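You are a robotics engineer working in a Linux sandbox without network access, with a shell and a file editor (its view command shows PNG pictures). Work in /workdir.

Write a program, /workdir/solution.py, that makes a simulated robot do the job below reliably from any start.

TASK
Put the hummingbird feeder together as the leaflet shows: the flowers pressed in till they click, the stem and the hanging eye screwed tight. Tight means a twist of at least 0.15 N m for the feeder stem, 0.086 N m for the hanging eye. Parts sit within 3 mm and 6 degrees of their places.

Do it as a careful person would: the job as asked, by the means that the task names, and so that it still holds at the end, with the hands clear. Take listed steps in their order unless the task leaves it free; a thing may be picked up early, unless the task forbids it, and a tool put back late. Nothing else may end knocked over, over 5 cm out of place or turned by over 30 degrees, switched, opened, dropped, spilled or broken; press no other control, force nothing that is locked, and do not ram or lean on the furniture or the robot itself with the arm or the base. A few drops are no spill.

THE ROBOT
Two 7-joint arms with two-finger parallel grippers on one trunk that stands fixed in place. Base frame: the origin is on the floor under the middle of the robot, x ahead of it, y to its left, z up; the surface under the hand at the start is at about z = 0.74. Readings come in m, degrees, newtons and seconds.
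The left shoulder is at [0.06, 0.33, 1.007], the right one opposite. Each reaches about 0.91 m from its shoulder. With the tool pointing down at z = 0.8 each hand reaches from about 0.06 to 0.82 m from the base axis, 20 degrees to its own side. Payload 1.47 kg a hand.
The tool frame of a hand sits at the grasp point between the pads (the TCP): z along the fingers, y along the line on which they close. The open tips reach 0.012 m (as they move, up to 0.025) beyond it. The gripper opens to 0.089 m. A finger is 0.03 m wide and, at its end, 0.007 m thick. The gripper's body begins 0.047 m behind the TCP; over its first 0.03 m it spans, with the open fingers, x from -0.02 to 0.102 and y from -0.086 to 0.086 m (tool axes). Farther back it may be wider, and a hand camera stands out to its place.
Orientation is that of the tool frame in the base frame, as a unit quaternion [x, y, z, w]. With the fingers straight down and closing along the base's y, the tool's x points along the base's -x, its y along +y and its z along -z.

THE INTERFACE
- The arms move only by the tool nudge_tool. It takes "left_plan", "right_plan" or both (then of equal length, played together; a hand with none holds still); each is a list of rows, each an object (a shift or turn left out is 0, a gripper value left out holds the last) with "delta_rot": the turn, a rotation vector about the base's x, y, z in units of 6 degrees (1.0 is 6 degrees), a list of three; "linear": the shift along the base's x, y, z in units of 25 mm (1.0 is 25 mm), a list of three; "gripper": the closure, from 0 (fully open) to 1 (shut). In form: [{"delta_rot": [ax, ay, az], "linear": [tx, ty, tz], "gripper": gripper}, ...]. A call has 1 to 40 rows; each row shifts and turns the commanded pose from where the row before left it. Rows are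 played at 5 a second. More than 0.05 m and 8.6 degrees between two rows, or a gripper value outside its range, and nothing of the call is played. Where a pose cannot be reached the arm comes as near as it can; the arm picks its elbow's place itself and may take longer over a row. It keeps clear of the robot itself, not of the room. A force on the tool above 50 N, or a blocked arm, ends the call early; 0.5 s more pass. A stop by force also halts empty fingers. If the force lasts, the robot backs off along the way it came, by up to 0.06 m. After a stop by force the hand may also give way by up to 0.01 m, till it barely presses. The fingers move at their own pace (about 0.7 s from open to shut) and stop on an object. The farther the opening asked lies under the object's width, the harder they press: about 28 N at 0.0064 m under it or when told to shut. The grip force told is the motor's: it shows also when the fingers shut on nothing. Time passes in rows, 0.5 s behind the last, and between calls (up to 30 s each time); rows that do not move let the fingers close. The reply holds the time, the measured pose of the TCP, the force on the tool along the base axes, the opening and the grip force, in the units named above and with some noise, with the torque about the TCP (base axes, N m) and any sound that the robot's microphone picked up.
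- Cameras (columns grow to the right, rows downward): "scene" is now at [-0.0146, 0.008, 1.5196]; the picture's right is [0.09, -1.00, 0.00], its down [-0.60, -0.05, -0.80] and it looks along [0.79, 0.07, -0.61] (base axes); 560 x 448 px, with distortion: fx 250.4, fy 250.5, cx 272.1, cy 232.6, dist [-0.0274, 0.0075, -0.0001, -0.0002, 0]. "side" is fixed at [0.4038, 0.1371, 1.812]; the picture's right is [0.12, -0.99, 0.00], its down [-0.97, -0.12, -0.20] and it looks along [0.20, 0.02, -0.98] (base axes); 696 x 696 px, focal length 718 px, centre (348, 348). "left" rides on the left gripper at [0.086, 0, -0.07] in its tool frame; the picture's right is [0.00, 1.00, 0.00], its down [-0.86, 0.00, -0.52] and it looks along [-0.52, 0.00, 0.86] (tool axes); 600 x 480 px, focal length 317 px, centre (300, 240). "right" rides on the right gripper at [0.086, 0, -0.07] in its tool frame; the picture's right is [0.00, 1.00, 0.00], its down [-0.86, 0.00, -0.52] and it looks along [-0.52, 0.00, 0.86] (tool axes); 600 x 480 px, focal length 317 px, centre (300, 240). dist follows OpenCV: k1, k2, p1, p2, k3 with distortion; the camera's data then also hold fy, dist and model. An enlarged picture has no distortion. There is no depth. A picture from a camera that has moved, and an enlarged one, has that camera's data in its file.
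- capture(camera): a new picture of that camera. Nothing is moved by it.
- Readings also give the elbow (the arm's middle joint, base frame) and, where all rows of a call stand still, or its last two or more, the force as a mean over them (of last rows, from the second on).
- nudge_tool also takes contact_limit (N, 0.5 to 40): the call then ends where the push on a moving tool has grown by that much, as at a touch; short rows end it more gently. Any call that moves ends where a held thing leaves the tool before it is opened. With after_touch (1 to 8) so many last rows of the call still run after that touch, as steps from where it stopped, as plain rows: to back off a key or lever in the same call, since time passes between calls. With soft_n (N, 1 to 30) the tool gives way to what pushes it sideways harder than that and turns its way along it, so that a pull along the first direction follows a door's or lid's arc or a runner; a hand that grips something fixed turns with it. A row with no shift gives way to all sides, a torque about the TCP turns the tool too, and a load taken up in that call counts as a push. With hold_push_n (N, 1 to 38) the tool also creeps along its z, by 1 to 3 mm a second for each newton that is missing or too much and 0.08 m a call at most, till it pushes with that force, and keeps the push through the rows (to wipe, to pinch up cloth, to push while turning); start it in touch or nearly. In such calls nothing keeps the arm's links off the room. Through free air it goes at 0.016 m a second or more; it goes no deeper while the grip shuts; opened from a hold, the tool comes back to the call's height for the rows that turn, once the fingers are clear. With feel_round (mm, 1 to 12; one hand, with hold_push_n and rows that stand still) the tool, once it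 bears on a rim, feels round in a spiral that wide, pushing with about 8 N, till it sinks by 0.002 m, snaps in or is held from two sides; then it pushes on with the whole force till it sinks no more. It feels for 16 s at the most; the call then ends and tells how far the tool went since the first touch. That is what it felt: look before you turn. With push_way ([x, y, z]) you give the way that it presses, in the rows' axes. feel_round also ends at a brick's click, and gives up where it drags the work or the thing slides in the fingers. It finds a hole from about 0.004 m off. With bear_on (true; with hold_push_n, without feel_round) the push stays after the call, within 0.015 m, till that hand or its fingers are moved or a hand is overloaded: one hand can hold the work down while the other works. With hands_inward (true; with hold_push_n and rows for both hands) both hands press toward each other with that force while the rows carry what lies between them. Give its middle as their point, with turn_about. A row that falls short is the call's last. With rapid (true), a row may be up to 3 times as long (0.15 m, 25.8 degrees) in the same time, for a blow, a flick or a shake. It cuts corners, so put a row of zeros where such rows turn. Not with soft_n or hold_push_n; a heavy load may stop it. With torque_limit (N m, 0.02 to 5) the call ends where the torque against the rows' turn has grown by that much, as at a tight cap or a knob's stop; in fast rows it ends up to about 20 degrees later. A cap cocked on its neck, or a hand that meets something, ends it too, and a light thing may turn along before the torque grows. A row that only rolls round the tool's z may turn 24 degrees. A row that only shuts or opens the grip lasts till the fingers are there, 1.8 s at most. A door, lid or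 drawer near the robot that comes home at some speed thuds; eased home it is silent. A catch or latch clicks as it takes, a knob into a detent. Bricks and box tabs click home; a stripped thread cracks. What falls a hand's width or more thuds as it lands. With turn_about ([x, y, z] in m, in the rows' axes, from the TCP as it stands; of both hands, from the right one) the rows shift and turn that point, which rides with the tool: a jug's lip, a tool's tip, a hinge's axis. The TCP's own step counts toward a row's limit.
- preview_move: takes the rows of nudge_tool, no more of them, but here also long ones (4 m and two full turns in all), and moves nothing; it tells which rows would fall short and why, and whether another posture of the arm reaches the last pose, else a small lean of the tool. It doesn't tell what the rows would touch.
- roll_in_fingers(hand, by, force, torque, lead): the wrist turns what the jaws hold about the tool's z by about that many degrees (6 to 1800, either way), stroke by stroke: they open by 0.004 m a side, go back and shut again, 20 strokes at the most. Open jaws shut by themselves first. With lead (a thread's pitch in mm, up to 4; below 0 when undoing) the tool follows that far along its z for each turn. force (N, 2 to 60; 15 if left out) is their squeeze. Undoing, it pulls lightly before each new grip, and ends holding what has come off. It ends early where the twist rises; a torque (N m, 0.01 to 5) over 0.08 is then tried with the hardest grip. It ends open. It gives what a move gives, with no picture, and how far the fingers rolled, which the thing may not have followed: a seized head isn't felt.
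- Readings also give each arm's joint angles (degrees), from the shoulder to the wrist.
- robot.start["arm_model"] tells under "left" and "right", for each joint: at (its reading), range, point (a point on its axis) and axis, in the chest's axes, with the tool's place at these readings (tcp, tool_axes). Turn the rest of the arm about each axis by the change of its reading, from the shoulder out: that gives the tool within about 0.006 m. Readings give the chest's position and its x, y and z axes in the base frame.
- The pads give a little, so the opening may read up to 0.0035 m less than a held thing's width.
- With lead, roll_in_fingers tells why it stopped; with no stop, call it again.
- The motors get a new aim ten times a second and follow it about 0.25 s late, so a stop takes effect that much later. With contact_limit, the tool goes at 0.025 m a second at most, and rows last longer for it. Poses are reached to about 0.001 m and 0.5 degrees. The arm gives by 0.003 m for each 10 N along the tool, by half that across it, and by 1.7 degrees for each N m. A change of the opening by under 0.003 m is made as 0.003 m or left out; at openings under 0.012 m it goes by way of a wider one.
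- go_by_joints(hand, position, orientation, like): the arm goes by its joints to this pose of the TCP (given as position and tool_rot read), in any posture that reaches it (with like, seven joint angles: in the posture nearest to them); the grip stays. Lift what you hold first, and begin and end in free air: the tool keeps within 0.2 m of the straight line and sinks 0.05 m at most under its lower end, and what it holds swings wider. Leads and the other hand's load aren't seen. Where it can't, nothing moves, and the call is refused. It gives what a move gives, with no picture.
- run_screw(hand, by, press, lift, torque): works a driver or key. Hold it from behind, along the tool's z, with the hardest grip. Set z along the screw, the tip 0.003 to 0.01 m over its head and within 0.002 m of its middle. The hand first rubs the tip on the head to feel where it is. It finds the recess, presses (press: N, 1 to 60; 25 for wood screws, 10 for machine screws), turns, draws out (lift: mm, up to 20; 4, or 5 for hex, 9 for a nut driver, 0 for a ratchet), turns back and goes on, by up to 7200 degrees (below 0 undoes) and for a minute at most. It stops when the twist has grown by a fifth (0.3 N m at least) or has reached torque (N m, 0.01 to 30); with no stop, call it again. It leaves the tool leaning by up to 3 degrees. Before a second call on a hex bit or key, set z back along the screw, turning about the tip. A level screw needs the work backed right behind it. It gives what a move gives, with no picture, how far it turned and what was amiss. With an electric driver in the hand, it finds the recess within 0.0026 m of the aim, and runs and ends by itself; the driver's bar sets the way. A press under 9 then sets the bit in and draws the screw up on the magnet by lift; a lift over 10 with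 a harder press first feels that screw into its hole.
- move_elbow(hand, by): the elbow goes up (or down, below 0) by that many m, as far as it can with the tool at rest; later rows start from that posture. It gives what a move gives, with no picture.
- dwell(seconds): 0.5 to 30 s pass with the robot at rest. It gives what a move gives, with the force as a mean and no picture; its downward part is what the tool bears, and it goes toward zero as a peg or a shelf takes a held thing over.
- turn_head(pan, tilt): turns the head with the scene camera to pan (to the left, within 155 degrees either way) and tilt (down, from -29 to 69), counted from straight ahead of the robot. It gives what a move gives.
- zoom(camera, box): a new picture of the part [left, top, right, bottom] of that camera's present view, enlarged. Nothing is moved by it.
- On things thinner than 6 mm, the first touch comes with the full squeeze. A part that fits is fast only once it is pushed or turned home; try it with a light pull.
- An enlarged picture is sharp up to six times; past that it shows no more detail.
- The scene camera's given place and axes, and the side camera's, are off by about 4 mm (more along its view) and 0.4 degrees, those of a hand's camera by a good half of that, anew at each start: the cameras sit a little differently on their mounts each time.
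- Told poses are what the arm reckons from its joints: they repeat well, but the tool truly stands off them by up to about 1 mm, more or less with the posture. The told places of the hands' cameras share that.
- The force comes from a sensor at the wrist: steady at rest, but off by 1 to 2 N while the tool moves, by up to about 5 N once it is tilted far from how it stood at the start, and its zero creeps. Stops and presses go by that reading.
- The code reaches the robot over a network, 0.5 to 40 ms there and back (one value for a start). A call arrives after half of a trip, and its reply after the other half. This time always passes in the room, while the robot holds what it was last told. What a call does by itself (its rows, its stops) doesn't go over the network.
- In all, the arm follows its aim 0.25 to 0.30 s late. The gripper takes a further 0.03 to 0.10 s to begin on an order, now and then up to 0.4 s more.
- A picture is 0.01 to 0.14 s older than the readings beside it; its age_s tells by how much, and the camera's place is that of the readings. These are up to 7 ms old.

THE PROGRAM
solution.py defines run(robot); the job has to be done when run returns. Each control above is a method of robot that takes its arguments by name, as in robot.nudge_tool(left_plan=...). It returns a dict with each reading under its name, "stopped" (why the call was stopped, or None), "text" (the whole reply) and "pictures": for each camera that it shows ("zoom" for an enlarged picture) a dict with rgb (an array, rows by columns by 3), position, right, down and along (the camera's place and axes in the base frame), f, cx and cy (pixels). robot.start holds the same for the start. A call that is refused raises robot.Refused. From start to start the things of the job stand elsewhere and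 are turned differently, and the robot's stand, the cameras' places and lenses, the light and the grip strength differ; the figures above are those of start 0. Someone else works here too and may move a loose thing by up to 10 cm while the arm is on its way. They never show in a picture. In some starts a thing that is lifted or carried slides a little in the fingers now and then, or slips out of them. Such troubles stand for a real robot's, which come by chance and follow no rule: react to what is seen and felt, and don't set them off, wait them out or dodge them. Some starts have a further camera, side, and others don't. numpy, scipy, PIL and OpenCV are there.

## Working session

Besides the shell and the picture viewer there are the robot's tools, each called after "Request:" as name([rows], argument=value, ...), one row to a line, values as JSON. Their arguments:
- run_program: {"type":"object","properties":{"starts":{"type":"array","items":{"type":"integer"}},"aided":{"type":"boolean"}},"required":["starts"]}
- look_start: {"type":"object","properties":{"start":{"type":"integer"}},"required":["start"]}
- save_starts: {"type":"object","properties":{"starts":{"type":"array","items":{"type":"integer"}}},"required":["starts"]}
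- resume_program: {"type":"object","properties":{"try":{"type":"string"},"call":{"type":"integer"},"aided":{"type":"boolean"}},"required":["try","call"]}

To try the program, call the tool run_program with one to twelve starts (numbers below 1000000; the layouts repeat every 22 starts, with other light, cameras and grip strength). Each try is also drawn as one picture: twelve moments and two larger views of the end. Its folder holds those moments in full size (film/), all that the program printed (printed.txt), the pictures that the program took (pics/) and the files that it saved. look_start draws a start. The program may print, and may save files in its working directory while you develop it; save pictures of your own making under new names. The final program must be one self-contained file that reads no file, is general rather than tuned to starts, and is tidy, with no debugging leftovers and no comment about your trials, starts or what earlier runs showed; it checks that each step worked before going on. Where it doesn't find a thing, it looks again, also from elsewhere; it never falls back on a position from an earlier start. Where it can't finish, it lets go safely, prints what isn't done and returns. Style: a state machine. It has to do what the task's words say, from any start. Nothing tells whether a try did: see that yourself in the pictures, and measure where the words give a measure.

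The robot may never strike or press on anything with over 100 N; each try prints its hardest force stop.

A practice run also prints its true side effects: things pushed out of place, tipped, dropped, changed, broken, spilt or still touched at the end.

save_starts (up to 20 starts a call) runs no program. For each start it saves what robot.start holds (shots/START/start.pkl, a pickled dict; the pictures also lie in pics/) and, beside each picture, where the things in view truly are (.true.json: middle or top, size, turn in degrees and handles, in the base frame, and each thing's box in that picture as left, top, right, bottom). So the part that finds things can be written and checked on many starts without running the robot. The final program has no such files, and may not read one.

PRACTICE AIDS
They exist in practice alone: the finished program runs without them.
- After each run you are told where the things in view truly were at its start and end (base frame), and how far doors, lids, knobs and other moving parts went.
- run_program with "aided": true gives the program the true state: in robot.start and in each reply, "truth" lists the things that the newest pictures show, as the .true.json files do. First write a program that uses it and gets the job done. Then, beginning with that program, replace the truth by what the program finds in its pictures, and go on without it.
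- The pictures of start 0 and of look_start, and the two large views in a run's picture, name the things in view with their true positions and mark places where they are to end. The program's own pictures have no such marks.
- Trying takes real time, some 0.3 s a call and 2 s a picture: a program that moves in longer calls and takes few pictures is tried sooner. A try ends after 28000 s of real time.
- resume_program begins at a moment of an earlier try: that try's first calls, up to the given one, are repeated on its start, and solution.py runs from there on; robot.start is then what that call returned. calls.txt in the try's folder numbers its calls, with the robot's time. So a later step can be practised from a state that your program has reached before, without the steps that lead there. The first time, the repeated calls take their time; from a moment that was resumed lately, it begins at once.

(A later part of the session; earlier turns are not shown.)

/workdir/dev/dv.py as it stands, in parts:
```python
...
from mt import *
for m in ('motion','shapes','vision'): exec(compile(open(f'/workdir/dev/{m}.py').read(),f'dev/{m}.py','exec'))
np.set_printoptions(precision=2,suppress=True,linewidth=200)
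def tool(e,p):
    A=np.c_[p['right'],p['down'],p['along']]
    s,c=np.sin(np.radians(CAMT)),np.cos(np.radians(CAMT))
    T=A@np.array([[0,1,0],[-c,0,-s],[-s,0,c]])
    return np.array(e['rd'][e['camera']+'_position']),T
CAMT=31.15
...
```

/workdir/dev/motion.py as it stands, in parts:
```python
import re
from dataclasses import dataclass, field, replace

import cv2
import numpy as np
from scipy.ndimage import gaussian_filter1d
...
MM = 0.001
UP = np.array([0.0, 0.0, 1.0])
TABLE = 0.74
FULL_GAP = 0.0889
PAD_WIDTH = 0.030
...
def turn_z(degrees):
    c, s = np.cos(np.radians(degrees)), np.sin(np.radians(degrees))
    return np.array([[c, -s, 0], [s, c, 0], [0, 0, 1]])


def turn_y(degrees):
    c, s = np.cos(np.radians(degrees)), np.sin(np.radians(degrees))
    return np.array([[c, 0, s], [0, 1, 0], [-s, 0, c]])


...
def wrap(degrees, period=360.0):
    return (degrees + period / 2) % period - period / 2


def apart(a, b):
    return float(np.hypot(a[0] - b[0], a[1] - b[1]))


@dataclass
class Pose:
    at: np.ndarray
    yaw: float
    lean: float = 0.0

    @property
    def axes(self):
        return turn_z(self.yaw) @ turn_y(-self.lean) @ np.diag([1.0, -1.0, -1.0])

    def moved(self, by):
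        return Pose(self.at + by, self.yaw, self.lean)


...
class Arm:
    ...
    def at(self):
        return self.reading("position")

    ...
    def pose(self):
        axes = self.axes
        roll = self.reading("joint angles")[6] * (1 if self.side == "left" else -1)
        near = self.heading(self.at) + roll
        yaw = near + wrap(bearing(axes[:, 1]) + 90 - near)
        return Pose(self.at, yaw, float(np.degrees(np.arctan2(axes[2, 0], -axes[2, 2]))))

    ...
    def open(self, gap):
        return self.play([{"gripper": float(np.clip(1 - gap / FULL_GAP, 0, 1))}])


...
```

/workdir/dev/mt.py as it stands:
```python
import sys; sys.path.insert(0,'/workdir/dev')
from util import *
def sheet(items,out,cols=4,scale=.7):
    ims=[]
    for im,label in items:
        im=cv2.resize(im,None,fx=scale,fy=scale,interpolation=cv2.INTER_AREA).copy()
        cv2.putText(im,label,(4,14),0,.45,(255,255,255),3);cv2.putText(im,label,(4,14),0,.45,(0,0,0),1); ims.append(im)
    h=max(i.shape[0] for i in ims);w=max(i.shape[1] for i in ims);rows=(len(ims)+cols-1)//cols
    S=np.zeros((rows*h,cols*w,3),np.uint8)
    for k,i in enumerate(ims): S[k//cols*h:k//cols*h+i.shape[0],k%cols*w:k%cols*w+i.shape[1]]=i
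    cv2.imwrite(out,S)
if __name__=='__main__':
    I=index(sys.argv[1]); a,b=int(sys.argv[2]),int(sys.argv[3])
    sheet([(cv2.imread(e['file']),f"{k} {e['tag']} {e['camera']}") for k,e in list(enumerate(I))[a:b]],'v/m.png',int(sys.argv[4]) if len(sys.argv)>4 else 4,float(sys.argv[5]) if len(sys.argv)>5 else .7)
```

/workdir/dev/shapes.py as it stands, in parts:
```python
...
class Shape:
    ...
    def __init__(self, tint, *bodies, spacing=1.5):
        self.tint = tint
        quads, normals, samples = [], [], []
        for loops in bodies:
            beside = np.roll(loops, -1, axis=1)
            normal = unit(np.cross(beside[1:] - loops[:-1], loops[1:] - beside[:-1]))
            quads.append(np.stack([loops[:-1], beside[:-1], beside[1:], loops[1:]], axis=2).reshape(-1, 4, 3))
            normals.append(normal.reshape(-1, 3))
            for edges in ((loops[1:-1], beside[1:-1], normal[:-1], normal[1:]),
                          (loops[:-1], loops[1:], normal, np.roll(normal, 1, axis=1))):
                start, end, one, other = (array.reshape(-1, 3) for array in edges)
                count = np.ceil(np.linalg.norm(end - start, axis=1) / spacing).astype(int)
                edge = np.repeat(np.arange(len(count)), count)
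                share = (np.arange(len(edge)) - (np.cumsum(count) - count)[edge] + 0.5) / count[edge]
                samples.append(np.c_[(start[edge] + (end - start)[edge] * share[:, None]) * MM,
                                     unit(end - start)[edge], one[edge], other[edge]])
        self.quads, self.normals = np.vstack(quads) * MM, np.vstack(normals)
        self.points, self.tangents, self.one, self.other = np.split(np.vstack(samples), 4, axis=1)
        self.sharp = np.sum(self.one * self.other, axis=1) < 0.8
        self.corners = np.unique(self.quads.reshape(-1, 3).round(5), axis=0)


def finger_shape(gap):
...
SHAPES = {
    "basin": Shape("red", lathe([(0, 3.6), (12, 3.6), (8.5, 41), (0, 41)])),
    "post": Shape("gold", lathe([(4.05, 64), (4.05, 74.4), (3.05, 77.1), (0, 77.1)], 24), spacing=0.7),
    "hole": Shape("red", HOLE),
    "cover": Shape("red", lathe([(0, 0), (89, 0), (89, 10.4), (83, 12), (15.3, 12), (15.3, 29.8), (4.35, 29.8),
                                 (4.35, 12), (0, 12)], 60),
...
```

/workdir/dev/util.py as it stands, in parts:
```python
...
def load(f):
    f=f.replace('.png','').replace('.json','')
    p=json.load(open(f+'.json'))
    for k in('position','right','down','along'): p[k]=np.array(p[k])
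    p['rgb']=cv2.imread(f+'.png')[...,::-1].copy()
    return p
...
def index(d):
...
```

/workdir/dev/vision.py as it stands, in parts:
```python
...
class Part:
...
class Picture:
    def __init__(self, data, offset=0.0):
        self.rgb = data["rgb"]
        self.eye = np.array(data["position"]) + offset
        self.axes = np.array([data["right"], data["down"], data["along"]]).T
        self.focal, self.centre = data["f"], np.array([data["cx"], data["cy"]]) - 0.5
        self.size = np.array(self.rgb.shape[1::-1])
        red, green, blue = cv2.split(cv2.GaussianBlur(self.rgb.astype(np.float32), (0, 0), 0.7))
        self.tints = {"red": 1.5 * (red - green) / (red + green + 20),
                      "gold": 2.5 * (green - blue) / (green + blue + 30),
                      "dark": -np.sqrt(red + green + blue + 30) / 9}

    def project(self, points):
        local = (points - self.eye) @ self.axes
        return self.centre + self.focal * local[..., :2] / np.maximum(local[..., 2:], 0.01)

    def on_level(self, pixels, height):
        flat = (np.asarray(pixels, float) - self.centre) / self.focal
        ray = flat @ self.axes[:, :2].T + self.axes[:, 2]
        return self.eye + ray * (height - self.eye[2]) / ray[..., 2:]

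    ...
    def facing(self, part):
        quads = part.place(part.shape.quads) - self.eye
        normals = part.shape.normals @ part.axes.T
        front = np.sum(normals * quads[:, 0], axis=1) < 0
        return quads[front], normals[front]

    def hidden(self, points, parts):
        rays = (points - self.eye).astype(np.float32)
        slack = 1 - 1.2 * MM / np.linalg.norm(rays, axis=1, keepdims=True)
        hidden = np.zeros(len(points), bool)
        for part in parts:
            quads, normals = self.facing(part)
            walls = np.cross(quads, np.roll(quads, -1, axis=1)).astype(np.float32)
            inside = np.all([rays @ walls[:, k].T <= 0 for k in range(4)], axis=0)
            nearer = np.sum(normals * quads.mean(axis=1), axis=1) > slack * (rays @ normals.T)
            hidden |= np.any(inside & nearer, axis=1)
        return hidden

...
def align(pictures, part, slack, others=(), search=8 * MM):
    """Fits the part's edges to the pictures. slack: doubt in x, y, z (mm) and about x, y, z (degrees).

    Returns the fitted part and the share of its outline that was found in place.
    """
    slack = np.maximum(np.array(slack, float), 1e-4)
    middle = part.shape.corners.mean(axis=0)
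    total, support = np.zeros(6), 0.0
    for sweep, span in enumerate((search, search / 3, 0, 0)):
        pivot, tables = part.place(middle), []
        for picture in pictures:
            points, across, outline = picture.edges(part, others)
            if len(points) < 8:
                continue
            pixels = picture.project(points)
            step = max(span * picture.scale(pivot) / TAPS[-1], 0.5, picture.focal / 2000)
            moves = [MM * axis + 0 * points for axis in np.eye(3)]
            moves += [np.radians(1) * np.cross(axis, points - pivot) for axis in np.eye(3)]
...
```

View /workdir/v/m.png

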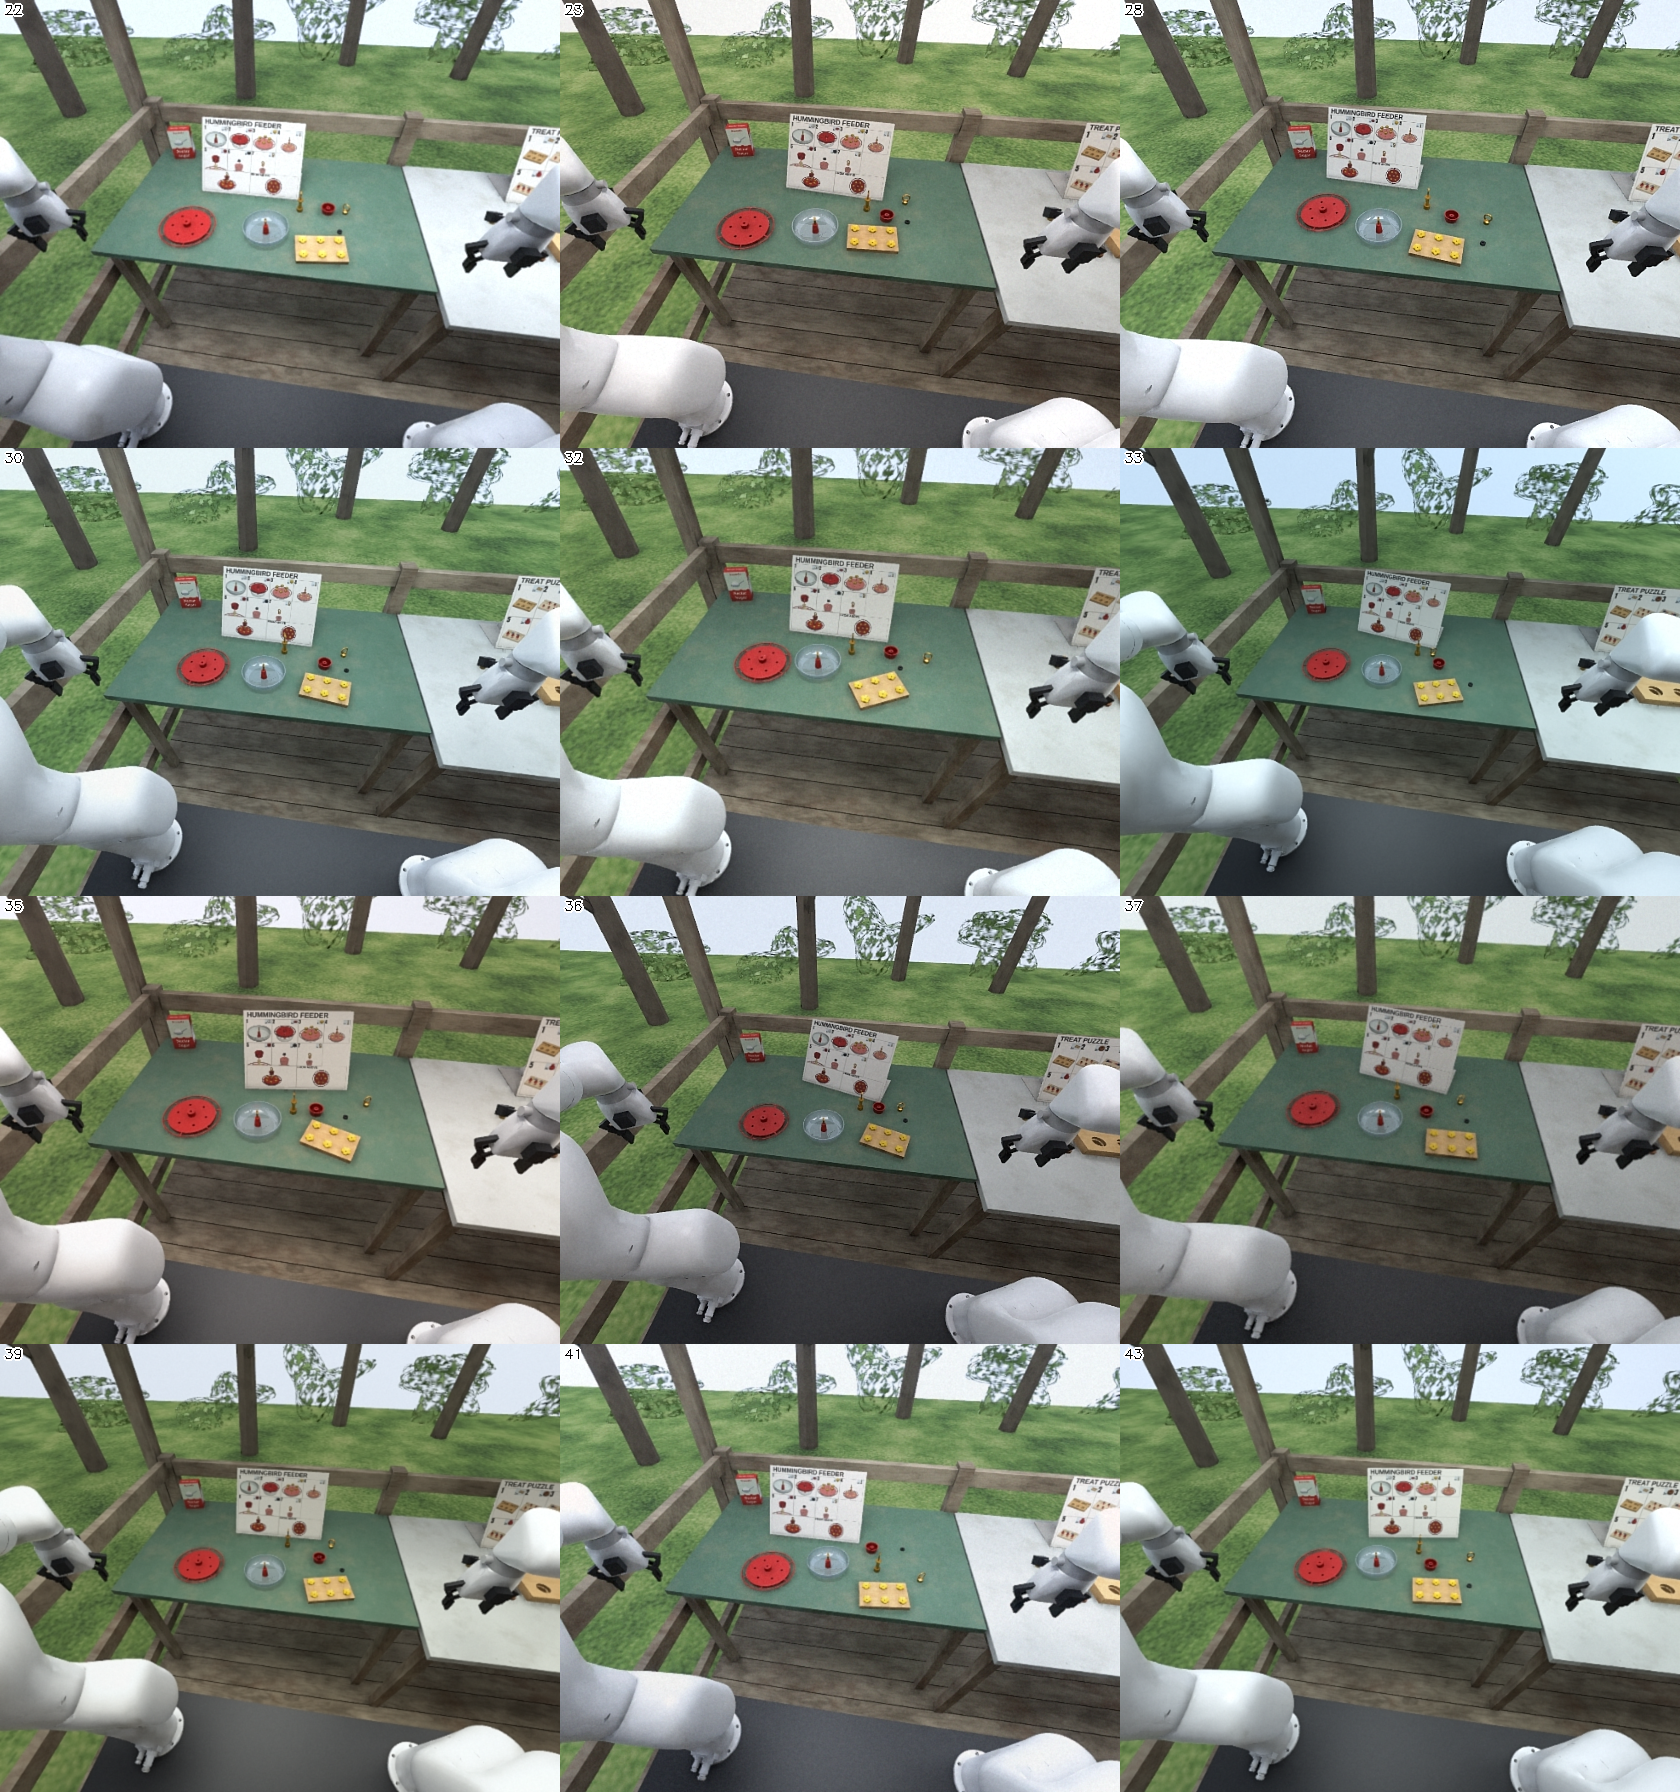

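```bash
cd /workdir; cat > dev/t7.py <<'E'
from dv import *
items=[]
for s in (22,23,28,30,32,33,35,36,37,39,41,43):
    I=index(f'data/s{s}')
    items.append((cv2.imread(I[1]['file']),str(s)))
sheet(items,'v/m.png',3,1)
E
python dev/t7.py
```

```text
(no output)
```

View /workdir/v/m.png

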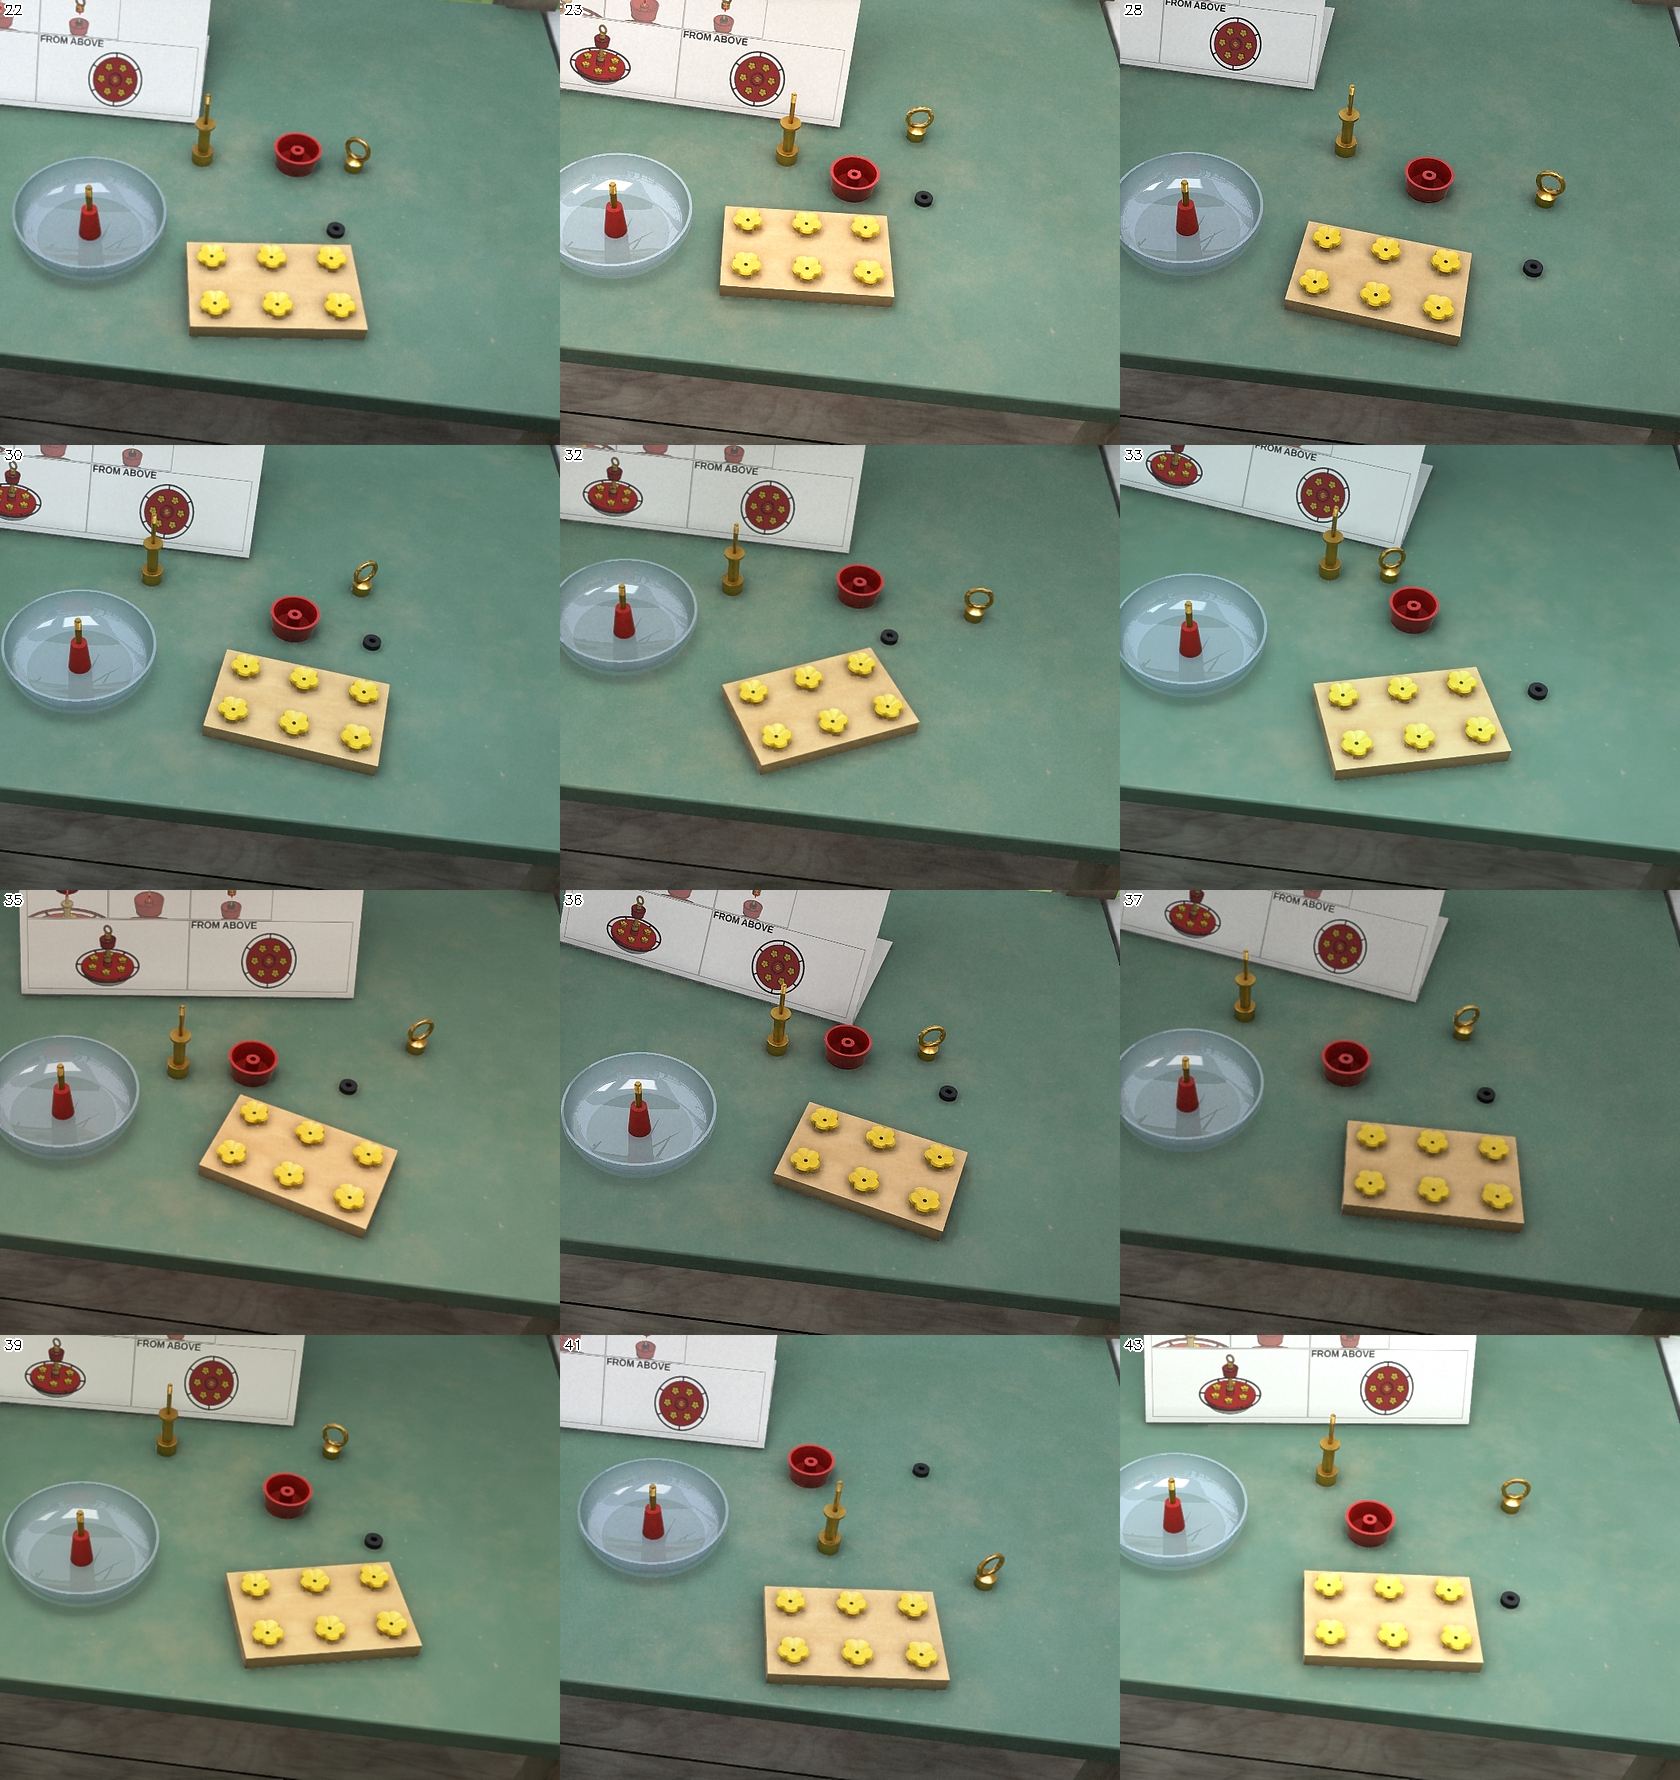

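```bash
cd /workdir; cat dev/parts0.py; cat > dev/t8.py <<'E'
from dv import *
def silhouette(P,part):
    m=np.zeros(P.rgb.shape[:2],np.uint8)
    for q in np.round(P.project(P.facing(part)[0]+P.eye)*8).astype(np.int32): cv2.fillConvexPoly(m,q,1,8,3)
    return m
dirs=[f'data/s{s}' for s in (22,23,28,30,32,33,35,36,37,39,41,43)]+[f'data/a{s}' for s in (2,3,4,5,7,9,12,16)]
rows={}
for d in dirs:
    I=index(d); T=I[0]['truth']
    for e in [I[1]]+[e for e in I if e['tag']=='wide' and e['camera']=='right']+[e for e in I if e['tag']=='calib'][2:3]:
        P=Picture(load(e['file'])); im=cv2.GaussianBlur(P.rgb.astype(np.float32),(0,0),.7); r,g,b=cv2.split(im)
        F=np.stack([(r-g)/(r+g+20),(g-b)/(g+b+30),(r+g+b)/3],-1)
        fl=[]
        for t in T:
            k=t['name'].split()[-1]
            if k not in SHAPES or k=='cover': continue
            part=Part(SHAPES[k],np.array(t['centre'][:2]+[t['foot_top_z'][0]]),turn_z(t['yaw']))
            part,q=align([P],part,[20,20,0,0,0,3],(),.015)
            if k=='flower': fl.append(part.at)
            m=cv2.erode(silhouette(P,part),np.ones((3,3)))>0
            if m.sum()>20 and q>.4: rows.setdefault((k,e['camera']=='scene'),[]).append(np.percentile(F[m],[10,50,90],axis=0).T.ravel())
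        c=np.mean(fl,0); X=np.array([(a+b)/2 for a in fl for b in fl if .085<apart(a,b)<.096]); X[:,2]=.758
        X=(X[:,None]+np.random.uniform(-.012,.012,(200,3))*[1,1,0]).reshape(-1,3); u=P.project(X).astype(int); u=u[np.all((u>0)&(u<P.size),1)]
        if len(u): rows.setdefault(('wood',e['camera']=='scene'),[]).append(np.percentile(F[u[:,1],u[:,0]],[10,50,90],axis=0).T.ravel())
        X=np.random.uniform([.52,-.3,.74],[.9,-.22,.74],(2000,3));u=P.project(X).astype(int); u=u[np.all((u>0)&(u<P.size),1)]
        if len(u)>200: rows.setdefault(('table',e['camera']=='scene'),[]).append(np.percentile(F[u[:,1],u[:,0]],[10,50,90],axis=0).T.ravel())
for k,v in sorted(rows.items()):
    v=np.array(v); print(k,len(v)); print('   min',v.min(0)); print('   max',v.max(0))
E
python dev/t8.py
```

```text
def b_cover(x,_=None):
    R,zb,z1,r1,hub,hz,bore,ring,wire,rz,hole,hr=x
    disc=lathe([(0,zb),(R,zb),(R,z1),(r1,12),(hub,12),(hub,hz),(bore,hz),(bore,12),(0,12)],60)
    holes=[lathe([(hole+1,12),(hole,12),(hole,8)],18)+turn_z(60*k)@[hr,0,0] for k in range(6)]
    return Shape('red',disc,hoop(ring,wire,60)+[0,0,rz],*holes,spacing=4)
def b_moat(x,_=None):
    r0,r1,r2,tube,tz,bore,h=x
    return Shape('red',lathe([(0,0),(r0,0),(r1,h),(r2,h),(r0-2.5,2.5),(tube,2.5),(tube,tz),(bore,tz),(bore,2),(0,2)]),spacing=3)
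def b_seal(x,_=None):
    r,h,c,bore,ci=x
    return Shape('dark',lathe([(bore,0),(r-c,0),(r,c),(r,h-c),(r-c,h),(bore+ci,h),(bore,h-ci),(bore,0)]))
def b_stem(x,_=None):
    r0,z0,sh,z1,z2,fl,z3,z4,rod,z5=x
    return Shape('gold',lathe([(0,0),(r0,0),(r0,z0),(sh,z1),(sh,z2),(fl,z3),(fl,z4),(rod,z4),(rod,z5-1),(rod-.7,z5),(0,z5)]))
def b_eye(x,_=None):
    r0,z0,r1,z1,R,w,zc=x
    return Shape('gold',lathe([(0,0),(r0,0),(r0,z0),(r1,z1),(0,z1)]),hoop(R,w)@np.array([[1,0,0],[0,0,1],[0,-1,0.]])+[0,0,zc])
def b_flower(x,_=None):
    r0,z0,p0,r1,z1,p1,r2,z2,p2,dot,zd=x
    return Shape('gold',lathe([(0,0),(3,0),(4.6,4),(4.6,12),(9,12),(r0,z0),(r1,z1),(r2,z2),(dot,zd),(dot,zd-.01),(0,zd-.01)],60,[0,0,0,0,0,p0,p1,p2,0,0,0]))
def b_cone(x,_=None):
    r0,z0,r1,z1=x
    return Shape('red',lathe([(0,z0),(r0,z0),(r1,z1),(0,z1)]))
def b_post(x,_=None):
    r,c,r1,z=x
    return Shape('gold',lathe([(r,64),(r,z-c),(r1,z),(0,z)],24),spacing=.7)
B=dict(cover=(b_cover,[88,0,8,84,15,30,5,107.5,2,3,4.75,56]),moat=(b_moat,[24,28,25.3,7.5,22,3.5,26]),seal=(b_seal,[10,8,.5,3.4,1]),
 stem=(b_stem,[13,18,7,21,53,12,56,59,2.75,102]),eye=(b_eye,[11,13,4,18,15,3,31]),flower=(b_flower,[14.5,15,.1,15,19.5,.2,14.3,22,.2,2.05,18.3]),
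 cone=(b_cone,[12.5,3,9.75,42]),post=(b_post,[3.75,1.5,2.85,77]))
def offsets():
    f='data/off.pkl'
    if os.path.exists(f): return pickle.load(open(f,'rb'))
    O={}
    for s in (2,3,4,5,7,9,12,16):
        I=index(f'data/a{s}')
        for side in('left','right'):
            o=[]
            for e in I:
                if e['camera']==side and e['tag'] in('pre seal','pre cover','pre stem','staged stem','after flower','calib'):
                    p=load(e['file']); at,T=tool(e,p); f0=Part(finger_shape(e['rd'][side+'_finger_gap']),at,T)
                    o.append((at-align([Picture(p)],f0,[4,4,4,0,0,0])[0].at)@T+[.0009*(e['tag']=='calib'),0,0])
            O[s,side]=np.median(o,0)
    pickle.dump(O,open(f,'wb')); return O
def case(s,e,kind,O=offsets()):
    p=load(e['file']); at,T=tool(e,p); P=Picture(p,T@O[s,e['camera']]); fg=Part(finger_shape(e['rd'][e['camera']+'_finger_gap']),at,T)
    name={'cone':'basin','post':'basin'}.get(kind,kind)
    ts=[t for t in e['truth'] if t['name'].endswith(name)]
    if not ts: return None
    mid=P.on_level(P.size/2,.77)
    t=min(ts,key=lambda t:apart(t['centre'],at if not e['tag'].startswith('pre') else mid))
    if t['tilt']>3: return None
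    part=Part(None,np.array(t['centre'][:2]+[t['foot_top_z'][0]]),turn_z(t['yaw']))
    if not np.all(np.abs(P.project(part.at+UP*(.07 if kind=='post' else .01))-P.size/2)<P.size/2): return None
    return dict(P=P,part=part,others=[fg],slack=[3,3,.01,0,0,3 if kind in('cover','flower','eye') else 0],name=(s,e['tag'],e['camera']))
('basin', False) 8
   min [ 0.39  0.47  0.49  0.    0.04  0.04 40.16 44.69 47.81]
   max [ 0.47  0.51  0.53  0.09  0.1   0.11 52.78 60.72 69.39]
('basin', True) 20
   min [ 0.34  0.48  0.51 -0.    0.03  0.05 39.81 45.97 68.47]
   max [  0.43   0.52   0.55   0.05   0.08   0.1   64.2   71.69 104.2 ]
('eye', False) 14
   min [ -0.03   0.04   0.08   0.07   0.28   0.33  40.56  71.85 118.78]
   max [  0.06   0.14   0.19   0.24   0.36   0.43  69.34 133.67 242.29]
('eye', True) 20
   min [ -0.01   0.04   0.1    0.14   0.28   0.38  41.66  62.7  139.27]
   max [  0.04   0.1    0.17   0.23   0.35   0.45  70.29 100.27 198.2 ]
('flower', False) 117
   min [ -0.04  -0.     0.02  -0.02   0.29   0.36  40.48 131.39 142.7 ]
   max [  0.1    0.1    0.11   0.42   0.51   0.61 193.99 206.89 217.58]
('flower', True) 118
   min [ -0.01   0.     0.05   0.13   0.33   0.43  81.12 141.91 152.25]
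   max [  0.08   0.08   0.13   0.37   0.48   0.53 149.71 207.59 224.28]
('moat', False) 13
   min [ 0.17  0.41  0.52 -0.03 -0.02  0.02 29.21 50.01 98.73]
   max [  0.39   0.5    0.7    0.03   0.05   0.09  48.08  82.35 137.97]
('moat', True) 20
   min [ 0.28  0.49  0.66 -0.02  0.01  0.05 25.27 34.63 85.18]
   max [  0.34   0.59   0.71   0.02   0.07   0.12  42.49  56.85 124.13]
('seal', False) 19
   min [-0.12 -0.06 -0.05 -0.05 -0.05 -0.02 18.05 47.83 49.71]
   max [-0.01  0.01  0.02  0.01  0.02  0.06 64.38 74.47 77.12]
('seal', True) 20
   min [-0.12 -0.05 -0.04 -0.04 -0.03  0.01 10.68 32.06 42.02]
   max [-0.03  0.01  0.02 -0.01  0.01  0.07 23.19 60.18 72.65]
('stem', False) 8
   min [ 0.01  0.02  0.07  0.22  0.31  0.38 50.18 55.53 62.94]
   max [  0.05   0.13   0.21   0.31   0.38   0.5   75.26 141.8  182.63]
('stem', True) 20
   min [ 0.    0.05  0.11  0.23  0.33  0.41 43.81 56.38 96.48]
   max [  0.06   0.13   0.18   0.3    0.39   0.48  72.97  86.83 145.59]
('table', False) 20
   min [ -0.16  -0.15  -0.1   -0.03   0.02   0.03  41.35 105.9  111.28]
   max [ -0.09  -0.08   0.     0.07   0.09   0.1  119.9  153.27 159.04]
('table', True) 20
   min [ -0.16  -0.15  -0.12   0.04   0.04   0.05  96.52 101.29 105.18]
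   max [ -0.1   -0.09  -0.06   0.08   0.08   0.09 147.71 154.74 160.21]
('wood', False) 20
   min [  0.02   0.03   0.04   0.1    0.11   0.12 147.32 150.74 154.24]
   max [  0.09   0.1    0.1    0.17   0.17   0.18 218.55 224.48 227.67]
('wood', True) 20
   min [  0.02   0.03   0.03   0.13   0.13   0.14 152.38 155.99 158.32]
   max [  0.09   0.09   0.1    0.16   0.17   0.17 222.68 225.6  228.27]
```

```bash
cd /workdir; cp dev/motion.py dev/motion_old.py
python - <<'E'
import re
s=open('/workdir/dev/motion.py').read()
s=s.replace('''import re
from dataclasses import dataclass, field, replace
''','''from dataclasses import dataclass, field, replace
from enum import Enum, auto
from functools import cached_property, lru_cache
''')
s=s.replace('''UP = np.array([0.0, 0.0, 1.0])
''','''UP = np.array([0.0, 0.0, 1.0])
FLIP = np.diag([1.0, -1.0, -1.0])
''')
s=s.replace('''@dataclass
class Pose:
    at: np.ndarray
    yaw: float
    lean: float = 0.0

    @property
    def axes(self):
        return turn_z(self.yaw) @ turn_y(-self.lean) @ np.diag([1.0, -1.0, -1.0])

    def moved(self, by):
        return Pose(self.at + by, self.yaw, self.lean)
''','''@dataclass(eq=False)
class Pose:
    """A hand's pose. Its camera lies toward yaw; lean tips the fingers that way, bank tips them sideways."""
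    at: np.ndarray
    yaw: float
    lean: float = 0.0
    bank: float = 0.0

    @cached_property
    def axes(self):
        return Rotation.from_euler("ZYX", [self.yaw, -self.lean, self.bank], degrees=True).as_matrix() @ FLIP

    def place(self, points):
        return self.at + np.asarray(points) @ self.axes.T

    def moved(self, by):
        return replace(self, at=self.at + by)
''')
open('/workdir/dev/motion.py','w').write(s)
E
cat > dev/world.py <<'E'
CELL = 1.5 * MM
CORNER = np.array([0.38, -0.44, TABLE])
GRID = CORNER + CELL * np.stack([*np.mgrid[:520, :780], np.zeros((520, 780))], axis=2)
BLOCK_HEIGHT = 18 * MM


def cells(points):
    index = np.round((points[..., :2] - CORNER[:2]) / CELL).astype(int)
    return tuple(np.clip(index, 0, np.array(GRID.shape[:2]) - 1).T)


def disc(radius):
    return cv2.getStructuringElement(cv2.MORPH_ELLIPSE, (2 * radius + 1,) * 2)


def blobs(mask):
    """The mask's connected patches as arrays of (column, row), the largest first."""
    count, labels = cv2.connectedComponents(mask.astype(np.uint8))
    sizes = np.bincount(labels.ravel())
    order = [k for k in np.argsort(-sizes)[:60] if k and sizes[k] > 20]
    return [np.argwhere(labels == k)[:, ::-1].astype(np.int32) for k in order]


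def largest_hull(mask):
    hull = np.zeros(mask.shape, np.uint8)
    for blob in blobs(cv2.morphologyEx(mask.astype(np.uint8), cv2.MORPH_OPEN, disc(4)))[:1]:
        cv2.fillConvexPoly(hull, cv2.convexHull(blob), 1)
    return hull


def overhead(pictures):
    """Joins pictures taken from one point into one that looks straight down, a pixel for each cell of the table."""
    eye, rgb = pictures[0].eye, np.zeros(GRID.shape, np.uint8)
    for picture in pictures:
        pixels = picture.project(GRID).astype(np.float32)
        inside = np.all((pixels >= 1) & (pixels <= picture.size - 2), axis=2)
        rgb[inside] = cv2.remap(picture.rgb, pixels, None, cv2.INTER_LINEAR)[inside]
    row, column = (eye - CORNER)[:2] / CELL + 0.5
    return Picture({"rgb": rgb, "position": eye, "right": (0, 1, 0), "down": (1, 0, 0), "along": -UP,
                    "f": (eye[2] - TABLE) / CELL, "cx": column, "cy": row})


class Relief:
    """The height of whatever stands on each cell of the table."""

    def __init__(self, ground, parts):
        self.heights, self.widened = ground.copy(), {}
        quads = np.vstack([np.zeros((0, 4, 3))] + [part.place(part.shape.quads) for part in parts])
        tops, layer = quads[:, :, 2].max(axis=1), np.zeros_like(ground)
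        corners = np.round((quads[:, :, 1::-1] - CORNER[1::-1]) / CELL * 8).astype(np.int32)
        for k in np.argsort(tops):
            cv2.fillConvexPoly(layer, corners[k], float(tops[k]), shift=3)
        np.maximum(self.heights, layer, out=self.heights)

    def around(self, margin):
        if margin not in self.widened:
            self.widened[margin] = cv2.dilate(self.heights, disc(round(margin / CELL)))
        return self.widened[margin]

    def clearance(self, points, margin):
        return float(np.min(points[:, 2] - self.around(margin)[cells(points)]))


def read_ground(view):
    """The heights of the table, the flowers' block and the leaflet, from an overhead view."""
    wood = largest_hull(view.masks["wood"])
    block = wood & cv2.remap(wood, view.project(GRID + UP * BLOCK_HEIGHT).astype(np.float32), None, cv2.INTER_NEAREST)
    table = largest_hull(view.masks["green"])
    leaflet = largest_hull(view.masks["white"] & (np.cumsum(table, axis=0) > 0.25 / CELL))
    slope = np.minimum(0.04 + 4 * CELL * np.cumsum(leaflet, axis=0), 0.3)
    return (TABLE + BLOCK_HEIGHT * block + leaflet * slope).astype(np.float32), (table & ~leaflet) > 0


def match(view, mask, part, reach):
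    """Slides the part's silhouette over the mask near its place. Gives (pixels explained, likeness, moved part)."""
    inside = view.silhouette([part])
    rim = cv2.dilate(inside, disc(4)) - cv2.dilate(inside, disc(1))
    left, top, width, height = cv2.boundingRect(rim)
    if inside.sum() < 20 or not rim.any():
        return 0.0, 0.0, part
    pattern = (inside / inside.sum() - rim / rim.sum())[top:top + height, left:left + width]
    window = np.pad(mask, reach)[top:top + height + 2 * reach, left:left + width + 2 * reach]
    scores = cv2.matchTemplate(window.astype(np.float32), pattern.astype(np.float32), cv2.TM_CCORR)
    _, likeness, _, shift = cv2.minMaxLoc(scores)
    middle = part.place(part.shape.middle)
    moved = view.on_level(view.project(middle) + shift - reach, middle[2])
    return likeness * inside.sum(), likeness, replace(part, at=part.at + moved - middle)


def find_upright(view, table, unexplained, models):
    """Finds parts that stand like the models. Takes their silhouettes out of the unexplained masks."""
    found, models = [], list(models)
    while models:
        matches = []
        for model in {model.shape: model for model in models}.values():
            mask, middle = unexplained[model.shape.tint], model.place(model.shape.middle)
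            for blob in blobs(mask):
                shift = view.on_level(blob.mean(axis=0), middle[2]) - middle
                if table[cells(model.at + shift)] or table[tuple(blob.min(axis=0)[::-1])]:
                    matches += [(*match(view, mask, Part(model.shape, model.at + shift, turn_z(spin)),
                                        int(np.ptp(blob, axis=0).max()) // 2 + 2), model)
                                for spin in (range(0, 180, 15) if model.shape is SHAPES["eye"] else [0])]
        matches = [entry for entry in matches if entry[1] > 0.55 and table[cells(entry[2].at)]]
        if not matches:
            break
        _, likeness, part, model = max(matches, key=lambda entry: entry[0])
        part.likeness = likeness
        models.remove(model)
        found.append(part)
        unexplained[part.shape.tint] &= cv2.dilate(view.silhouette([part]), disc(3)) == 0
    return found
E
python - <<'E'
s=open('/workdir/dev/vision.py').read()
s=s.replace('@dataclass\nclass Part','@dataclass(eq=False)\nclass Part')
s=s.replace('''        self.tints = {"red": 1.5 * (red - green) / (red + green + 20),
                      "gold": 2.5 * (green - blue) / (green + blue + 30),
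                      "dark": -np.sqrt(red + green + blue + 30) / 9}
''','''        self.redness, self.yellowness = (red - green) / (red + green + 20), (green - blue) / (green + blue + 30)
        self.light = red + green + blue
        self.tints = {"red": 1.5 * self.redness, "gold": 2.5 * self.yellowness, "dark": -np.sqrt(self.light + 30) / 9}

    @cached_property
    def masks(self):
        red, yellow = self.redness, self.yellowness
        green = (red < -0.05) & (yellow > 0.01) & (yellow < 0.16) & (self.light > 170)
        light = self.light / np.median(self.light[green] if green.any() else self.light)
        return {"green": green,
                "red": (red > 0.25) & (yellow < 0.2),
                "gold": (yellow > 0.23) & (red > -0.04) & (red < 0.25),
                "dark": (light < 0.62) & (light > 0) & (np.abs(red) < 0.18) & (yellow < 0.1),
                "wood": (red > 0) & (red < 0.15) & (yellow > 0.09) & (light > 1),
                "white": (np.abs(red) < 0.05) & (np.abs(yellow) < 0.05) & (light > 1.3)}
''')
s=s.replace('''    def hidden(self''','''    def silhouette(self, parts):
        mask = np.zeros(self.light.shape, np.uint8)
        for part in parts:
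            for quad in np.round(self.project(self.facing(part)[0] + self.eye) * 8).astype(np.int32):
                cv2.fillConvexPoly(mask, quad, 1, shift=3)
        return mask

    def hidden(self''')
s=s.replace("    middle = part.shape.corners.mean(axis=0)\n","").replace("part.place(middle), []","part.place(part.shape.middle), []")
open('/workdir/dev/vision.py','w').write(s)
s=open('/workdir/dev/shapes.py').read()
s=s.replace('''round(5), axis=0)
''','''round(5), axis=0)
        self.middle = (self.corners.min(axis=0) + self.corners.max(axis=0)) / 2
''')
open('/workdir/dev/shapes.py','w').write(s)
s=open('/workdir/dev/dv.py').read()
s=s.replace("('motion','shapes','vision')","('motion','shapes','vision','world')")
open('/workdir/dev/dv.py','w').write(s)
E
cat > dev/t9.py <<'E'
from dv import *
import time
dirs=[f'data/s{s}' for s in (22,23,28,30,32,33,35,36,37,39,41,43)]+[f'data/a{s}' for s in (2,3,4,5,7,9,12,16)]
items=[]
NAME={v:k for k,v in SHAPES.items()}
for d in dirs:
    I=index(d); T=I[0]['truth']; t0=time.time()
    V=overhead([Picture(load(e['file'])) for e in I[1:3]])
    ground,table=read_ground(V)
    un={k:V.masks[k].copy() for k in('red','gold','dark')}
    models=[Part(SHAPES[k],UP*(TABLE+.006*(k=='flower'))) for k in ['basin','cover','stem','moat','seal','eye']+['flower']*6]
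    F=find_upright(V,table,un,models)
    out=[]
    for p in F:
        k=NAME[p.shape]; t=min((t for t in T if t['name'].endswith(k)),key=lambda t:apart(t['centre'],p.at))
        out.append((k,p.likeness,(p.at[:2]-t['centre'][:2])*1e3,wrap(p.yaw-t['yaw'],180)))
    b=[o[2] for o in out if o[0]=='basin'][0]
    print(d,len(F),'%.1fs'%(time.time()-t0),b,' '.join(f"{k[:2]}{l:.2f}/{np.linalg.norm(e-b):.0f}"+(f'({y:.0f})' if k=='eye' else '') for k,l,e,y in out))
    im=V.rgb[...,::-1].copy()
    for m,c in((table,(255,255,255)),(ground>TABLE+.001,(255,0,0)),(V.silhouette(F),(255,255,0))):
        cv2.drawContours(im,cv2.findContours(m.astype(np.uint8),cv2.RETR_LIST,cv2.CHAIN_APPROX_NONE)[0],-1,c,1)
    for k in un: im[un[k]&table]=(255,0,255)
    items.append((im[::-1,::-1].copy(),d))
sheet(items[:12],'v/m.png',3,.8)
E
python dev/t9.py
```

```text
data/s22 11 3.9s [-12.73  -4.62] co0.87/3 mo0.84/2 st0.71/3 ba0.77/0 fl0.88/5 fl0.87/3 fl0.89/5 fl0.87/3 fl0.87/5 fl0.85/5 se0.78/3
data/s23 12 3.5s [1.61 1.35] co0.92/2 mo0.89/1 st0.78/2 ba0.85/0 fl0.89/1 fl0.89/0 ey0.58/1(-4) fl0.87/0 fl0.88/1 fl0.87/1 fl0.87/1 se0.85/2
data/s28 12 3.8s [ -8.84 -11.09] co0.89/1 mo0.87/3 st0.76/2 ba0.83/0 fl0.91/5 fl0.90/4 fl0.92/3 fl0.92/5 fl0.91/4 fl0.91/3 ey0.61/3(-4) se0.84/4
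data/s30 11 3.8s [  4.41 -10.08] co0.91/2 mo0.88/3 st0.74/1 ba0.81/0 fl0.92/3 fl0.90/1 fl0.91/1 fl0.89/2 fl0.90/1 fl0.89/2 se0.88/3
data/s32 11 4.1s [ 5.9  -0.91] co0.91/0 mo0.87/3 st0.74/1 ba0.81/0 fl0.93/3 fl0.94/3 fl0.92/2 fl0.93/2 fl0.93/2 fl0.92/2 se0.78/2
data/s33 12 4.2s [ 9.57 -3.59] co0.90/5 mo0.88/4 st0.75/5 ba0.83/0 fl0.93/3 fl0.91/4 fl0.91/4 fl0.89/2 fl0.88/2 fl0.87/4 ey0.55/5(12) se0.82/4
data/s35 12 4.3s [ 6.72 -8.21] co0.93/2 mo0.90/3 st0.80/3 ba0.83/0 fl0.95/4 fl0.93/3 fl0.93/5 fl0.95/6 fl0.94/3 fl0.94/4 ey0.59/6(3) se0.83/4
data/s36 12 4.5s [-4.49 -2.19] co0.90/1 mo0.88/3 st0.77/3 ba0.83/0 fl0.92/2 fl0.93/4 fl0.94/4 fl0.93/2 fl0.91/3 fl0.93/3 ey0.61/4(-1) se0.87/4
data/s37 12 4.4s [ 9.73 -1.65] co0.92/2 mo0.88/1 st0.76/3 ba0.80/0 fl0.92/1 fl0.93/1 fl0.92/0 fl0.94/1 fl0.91/1 fl0.92/0 ey0.58/1(-8) se0.86/1
data/s39 12 4.5s [ 6.15 -1.76] co0.92/1 mo0.89/1 st0.76/2 ba0.82/0 fl0.94/2 fl0.94/2 fl0.94/1 ey0.62/1(-6) fl0.92/1 fl0.94/1 fl0.92/2 se0.82/2
data/s41 11 4.7s [ 3.86 -5.24] co0.91/2 mo0.87/0 st0.74/2 ba0.81/0 fl0.88/3 fl0.87/2 fl0.86/2 fl0.86/2 fl0.86/1 fl0.84/2 se0.82/1
data/s43 11 5.0s [3.93 4.7 ] co0.92/3 mo0.87/1 st0.76/2 ba0.81/0 fl0.82/3 fl0.82/3 fl0.83/3 fl0.81/3 fl0.80/2 fl0.81/2 se0.81/4
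data/a2 12 4.6s [-8.74  1.3 ] co0.90/3 mo0.87/2 st0.76/3 ba0.80/0 fl0.93/1 fl0.93/1 fl0.92/0 fl0.93/1 fl0.91/1 fl0.93/2 ey0.59/4(0) se0.88/2
data/a3 12 4.4s [6.29 7.3 ] co0.91/1 mo0.86/3 st0.80/3 ba0.83/0 fl0.88/5 fl0.86/2 fl0.87/3 fl0.86/4 fl0.85/4 fl0.84/3 ey0.56/4(9) se0.86/3
data/a4 11 4.4s [-1.    2.34] co0.90/1 mo0.86/2 st0.76/1 ba0.80/0 fl0.89/2 fl0.91/1 fl0.87/2 fl0.90/1 fl0.89/2 fl0.90/1 se0.80/1
data/a5 12 4.5s [-1.89 -3.6 ] co0.91/4 mo0.88/1 st0.70/5 ba0.82/0 fl0.92/2 fl0.92/3 fl0.94/2 fl0.94/3 ey0.66/5(1) fl0.90/2 fl0.93/3 se0.85/3
data/a7 12 4.8s [0.33 0.29] co0.92/1 mo0.88/1 st0.74/3 ba0.85/0 fl0.93/2 fl0.91/1 fl0.93/0 fl0.92/1 fl0.93/1 fl0.92/1 ey0.56/2(-13) se0.88/1
data/a9 12 4.7s [-9.93 -8.6 ] co0.91/2 mo0.88/2 st0.75/1 ba0.81/0 fl0.94/1 fl0.95/3 fl0.93/1 fl0.95/1 fl0.94/1 fl0.94/1 ey0.61/2(2) se0.88/0
data/a12 12 3.6s [-0.23 -3.23] co0.92/2 mo0.90/4 st0.83/3 ba0.84/0 fl0.90/3 fl0.89/5 ey0.66/2(-4) fl0.86/3 fl0.88/3 fl0.87/5 fl0.87/4 se0.82/4
data/a16 12 3.9s [-10.71  -2.05] co0.91/2 mo0.82/1 st0.86/2 ba0.84/0 fl0.94/2 ey0.65/1(-4) fl0.93/2 fl0.90/1 fl0.91/3 fl0.90/2 fl0.90/3 se0.88/1
```

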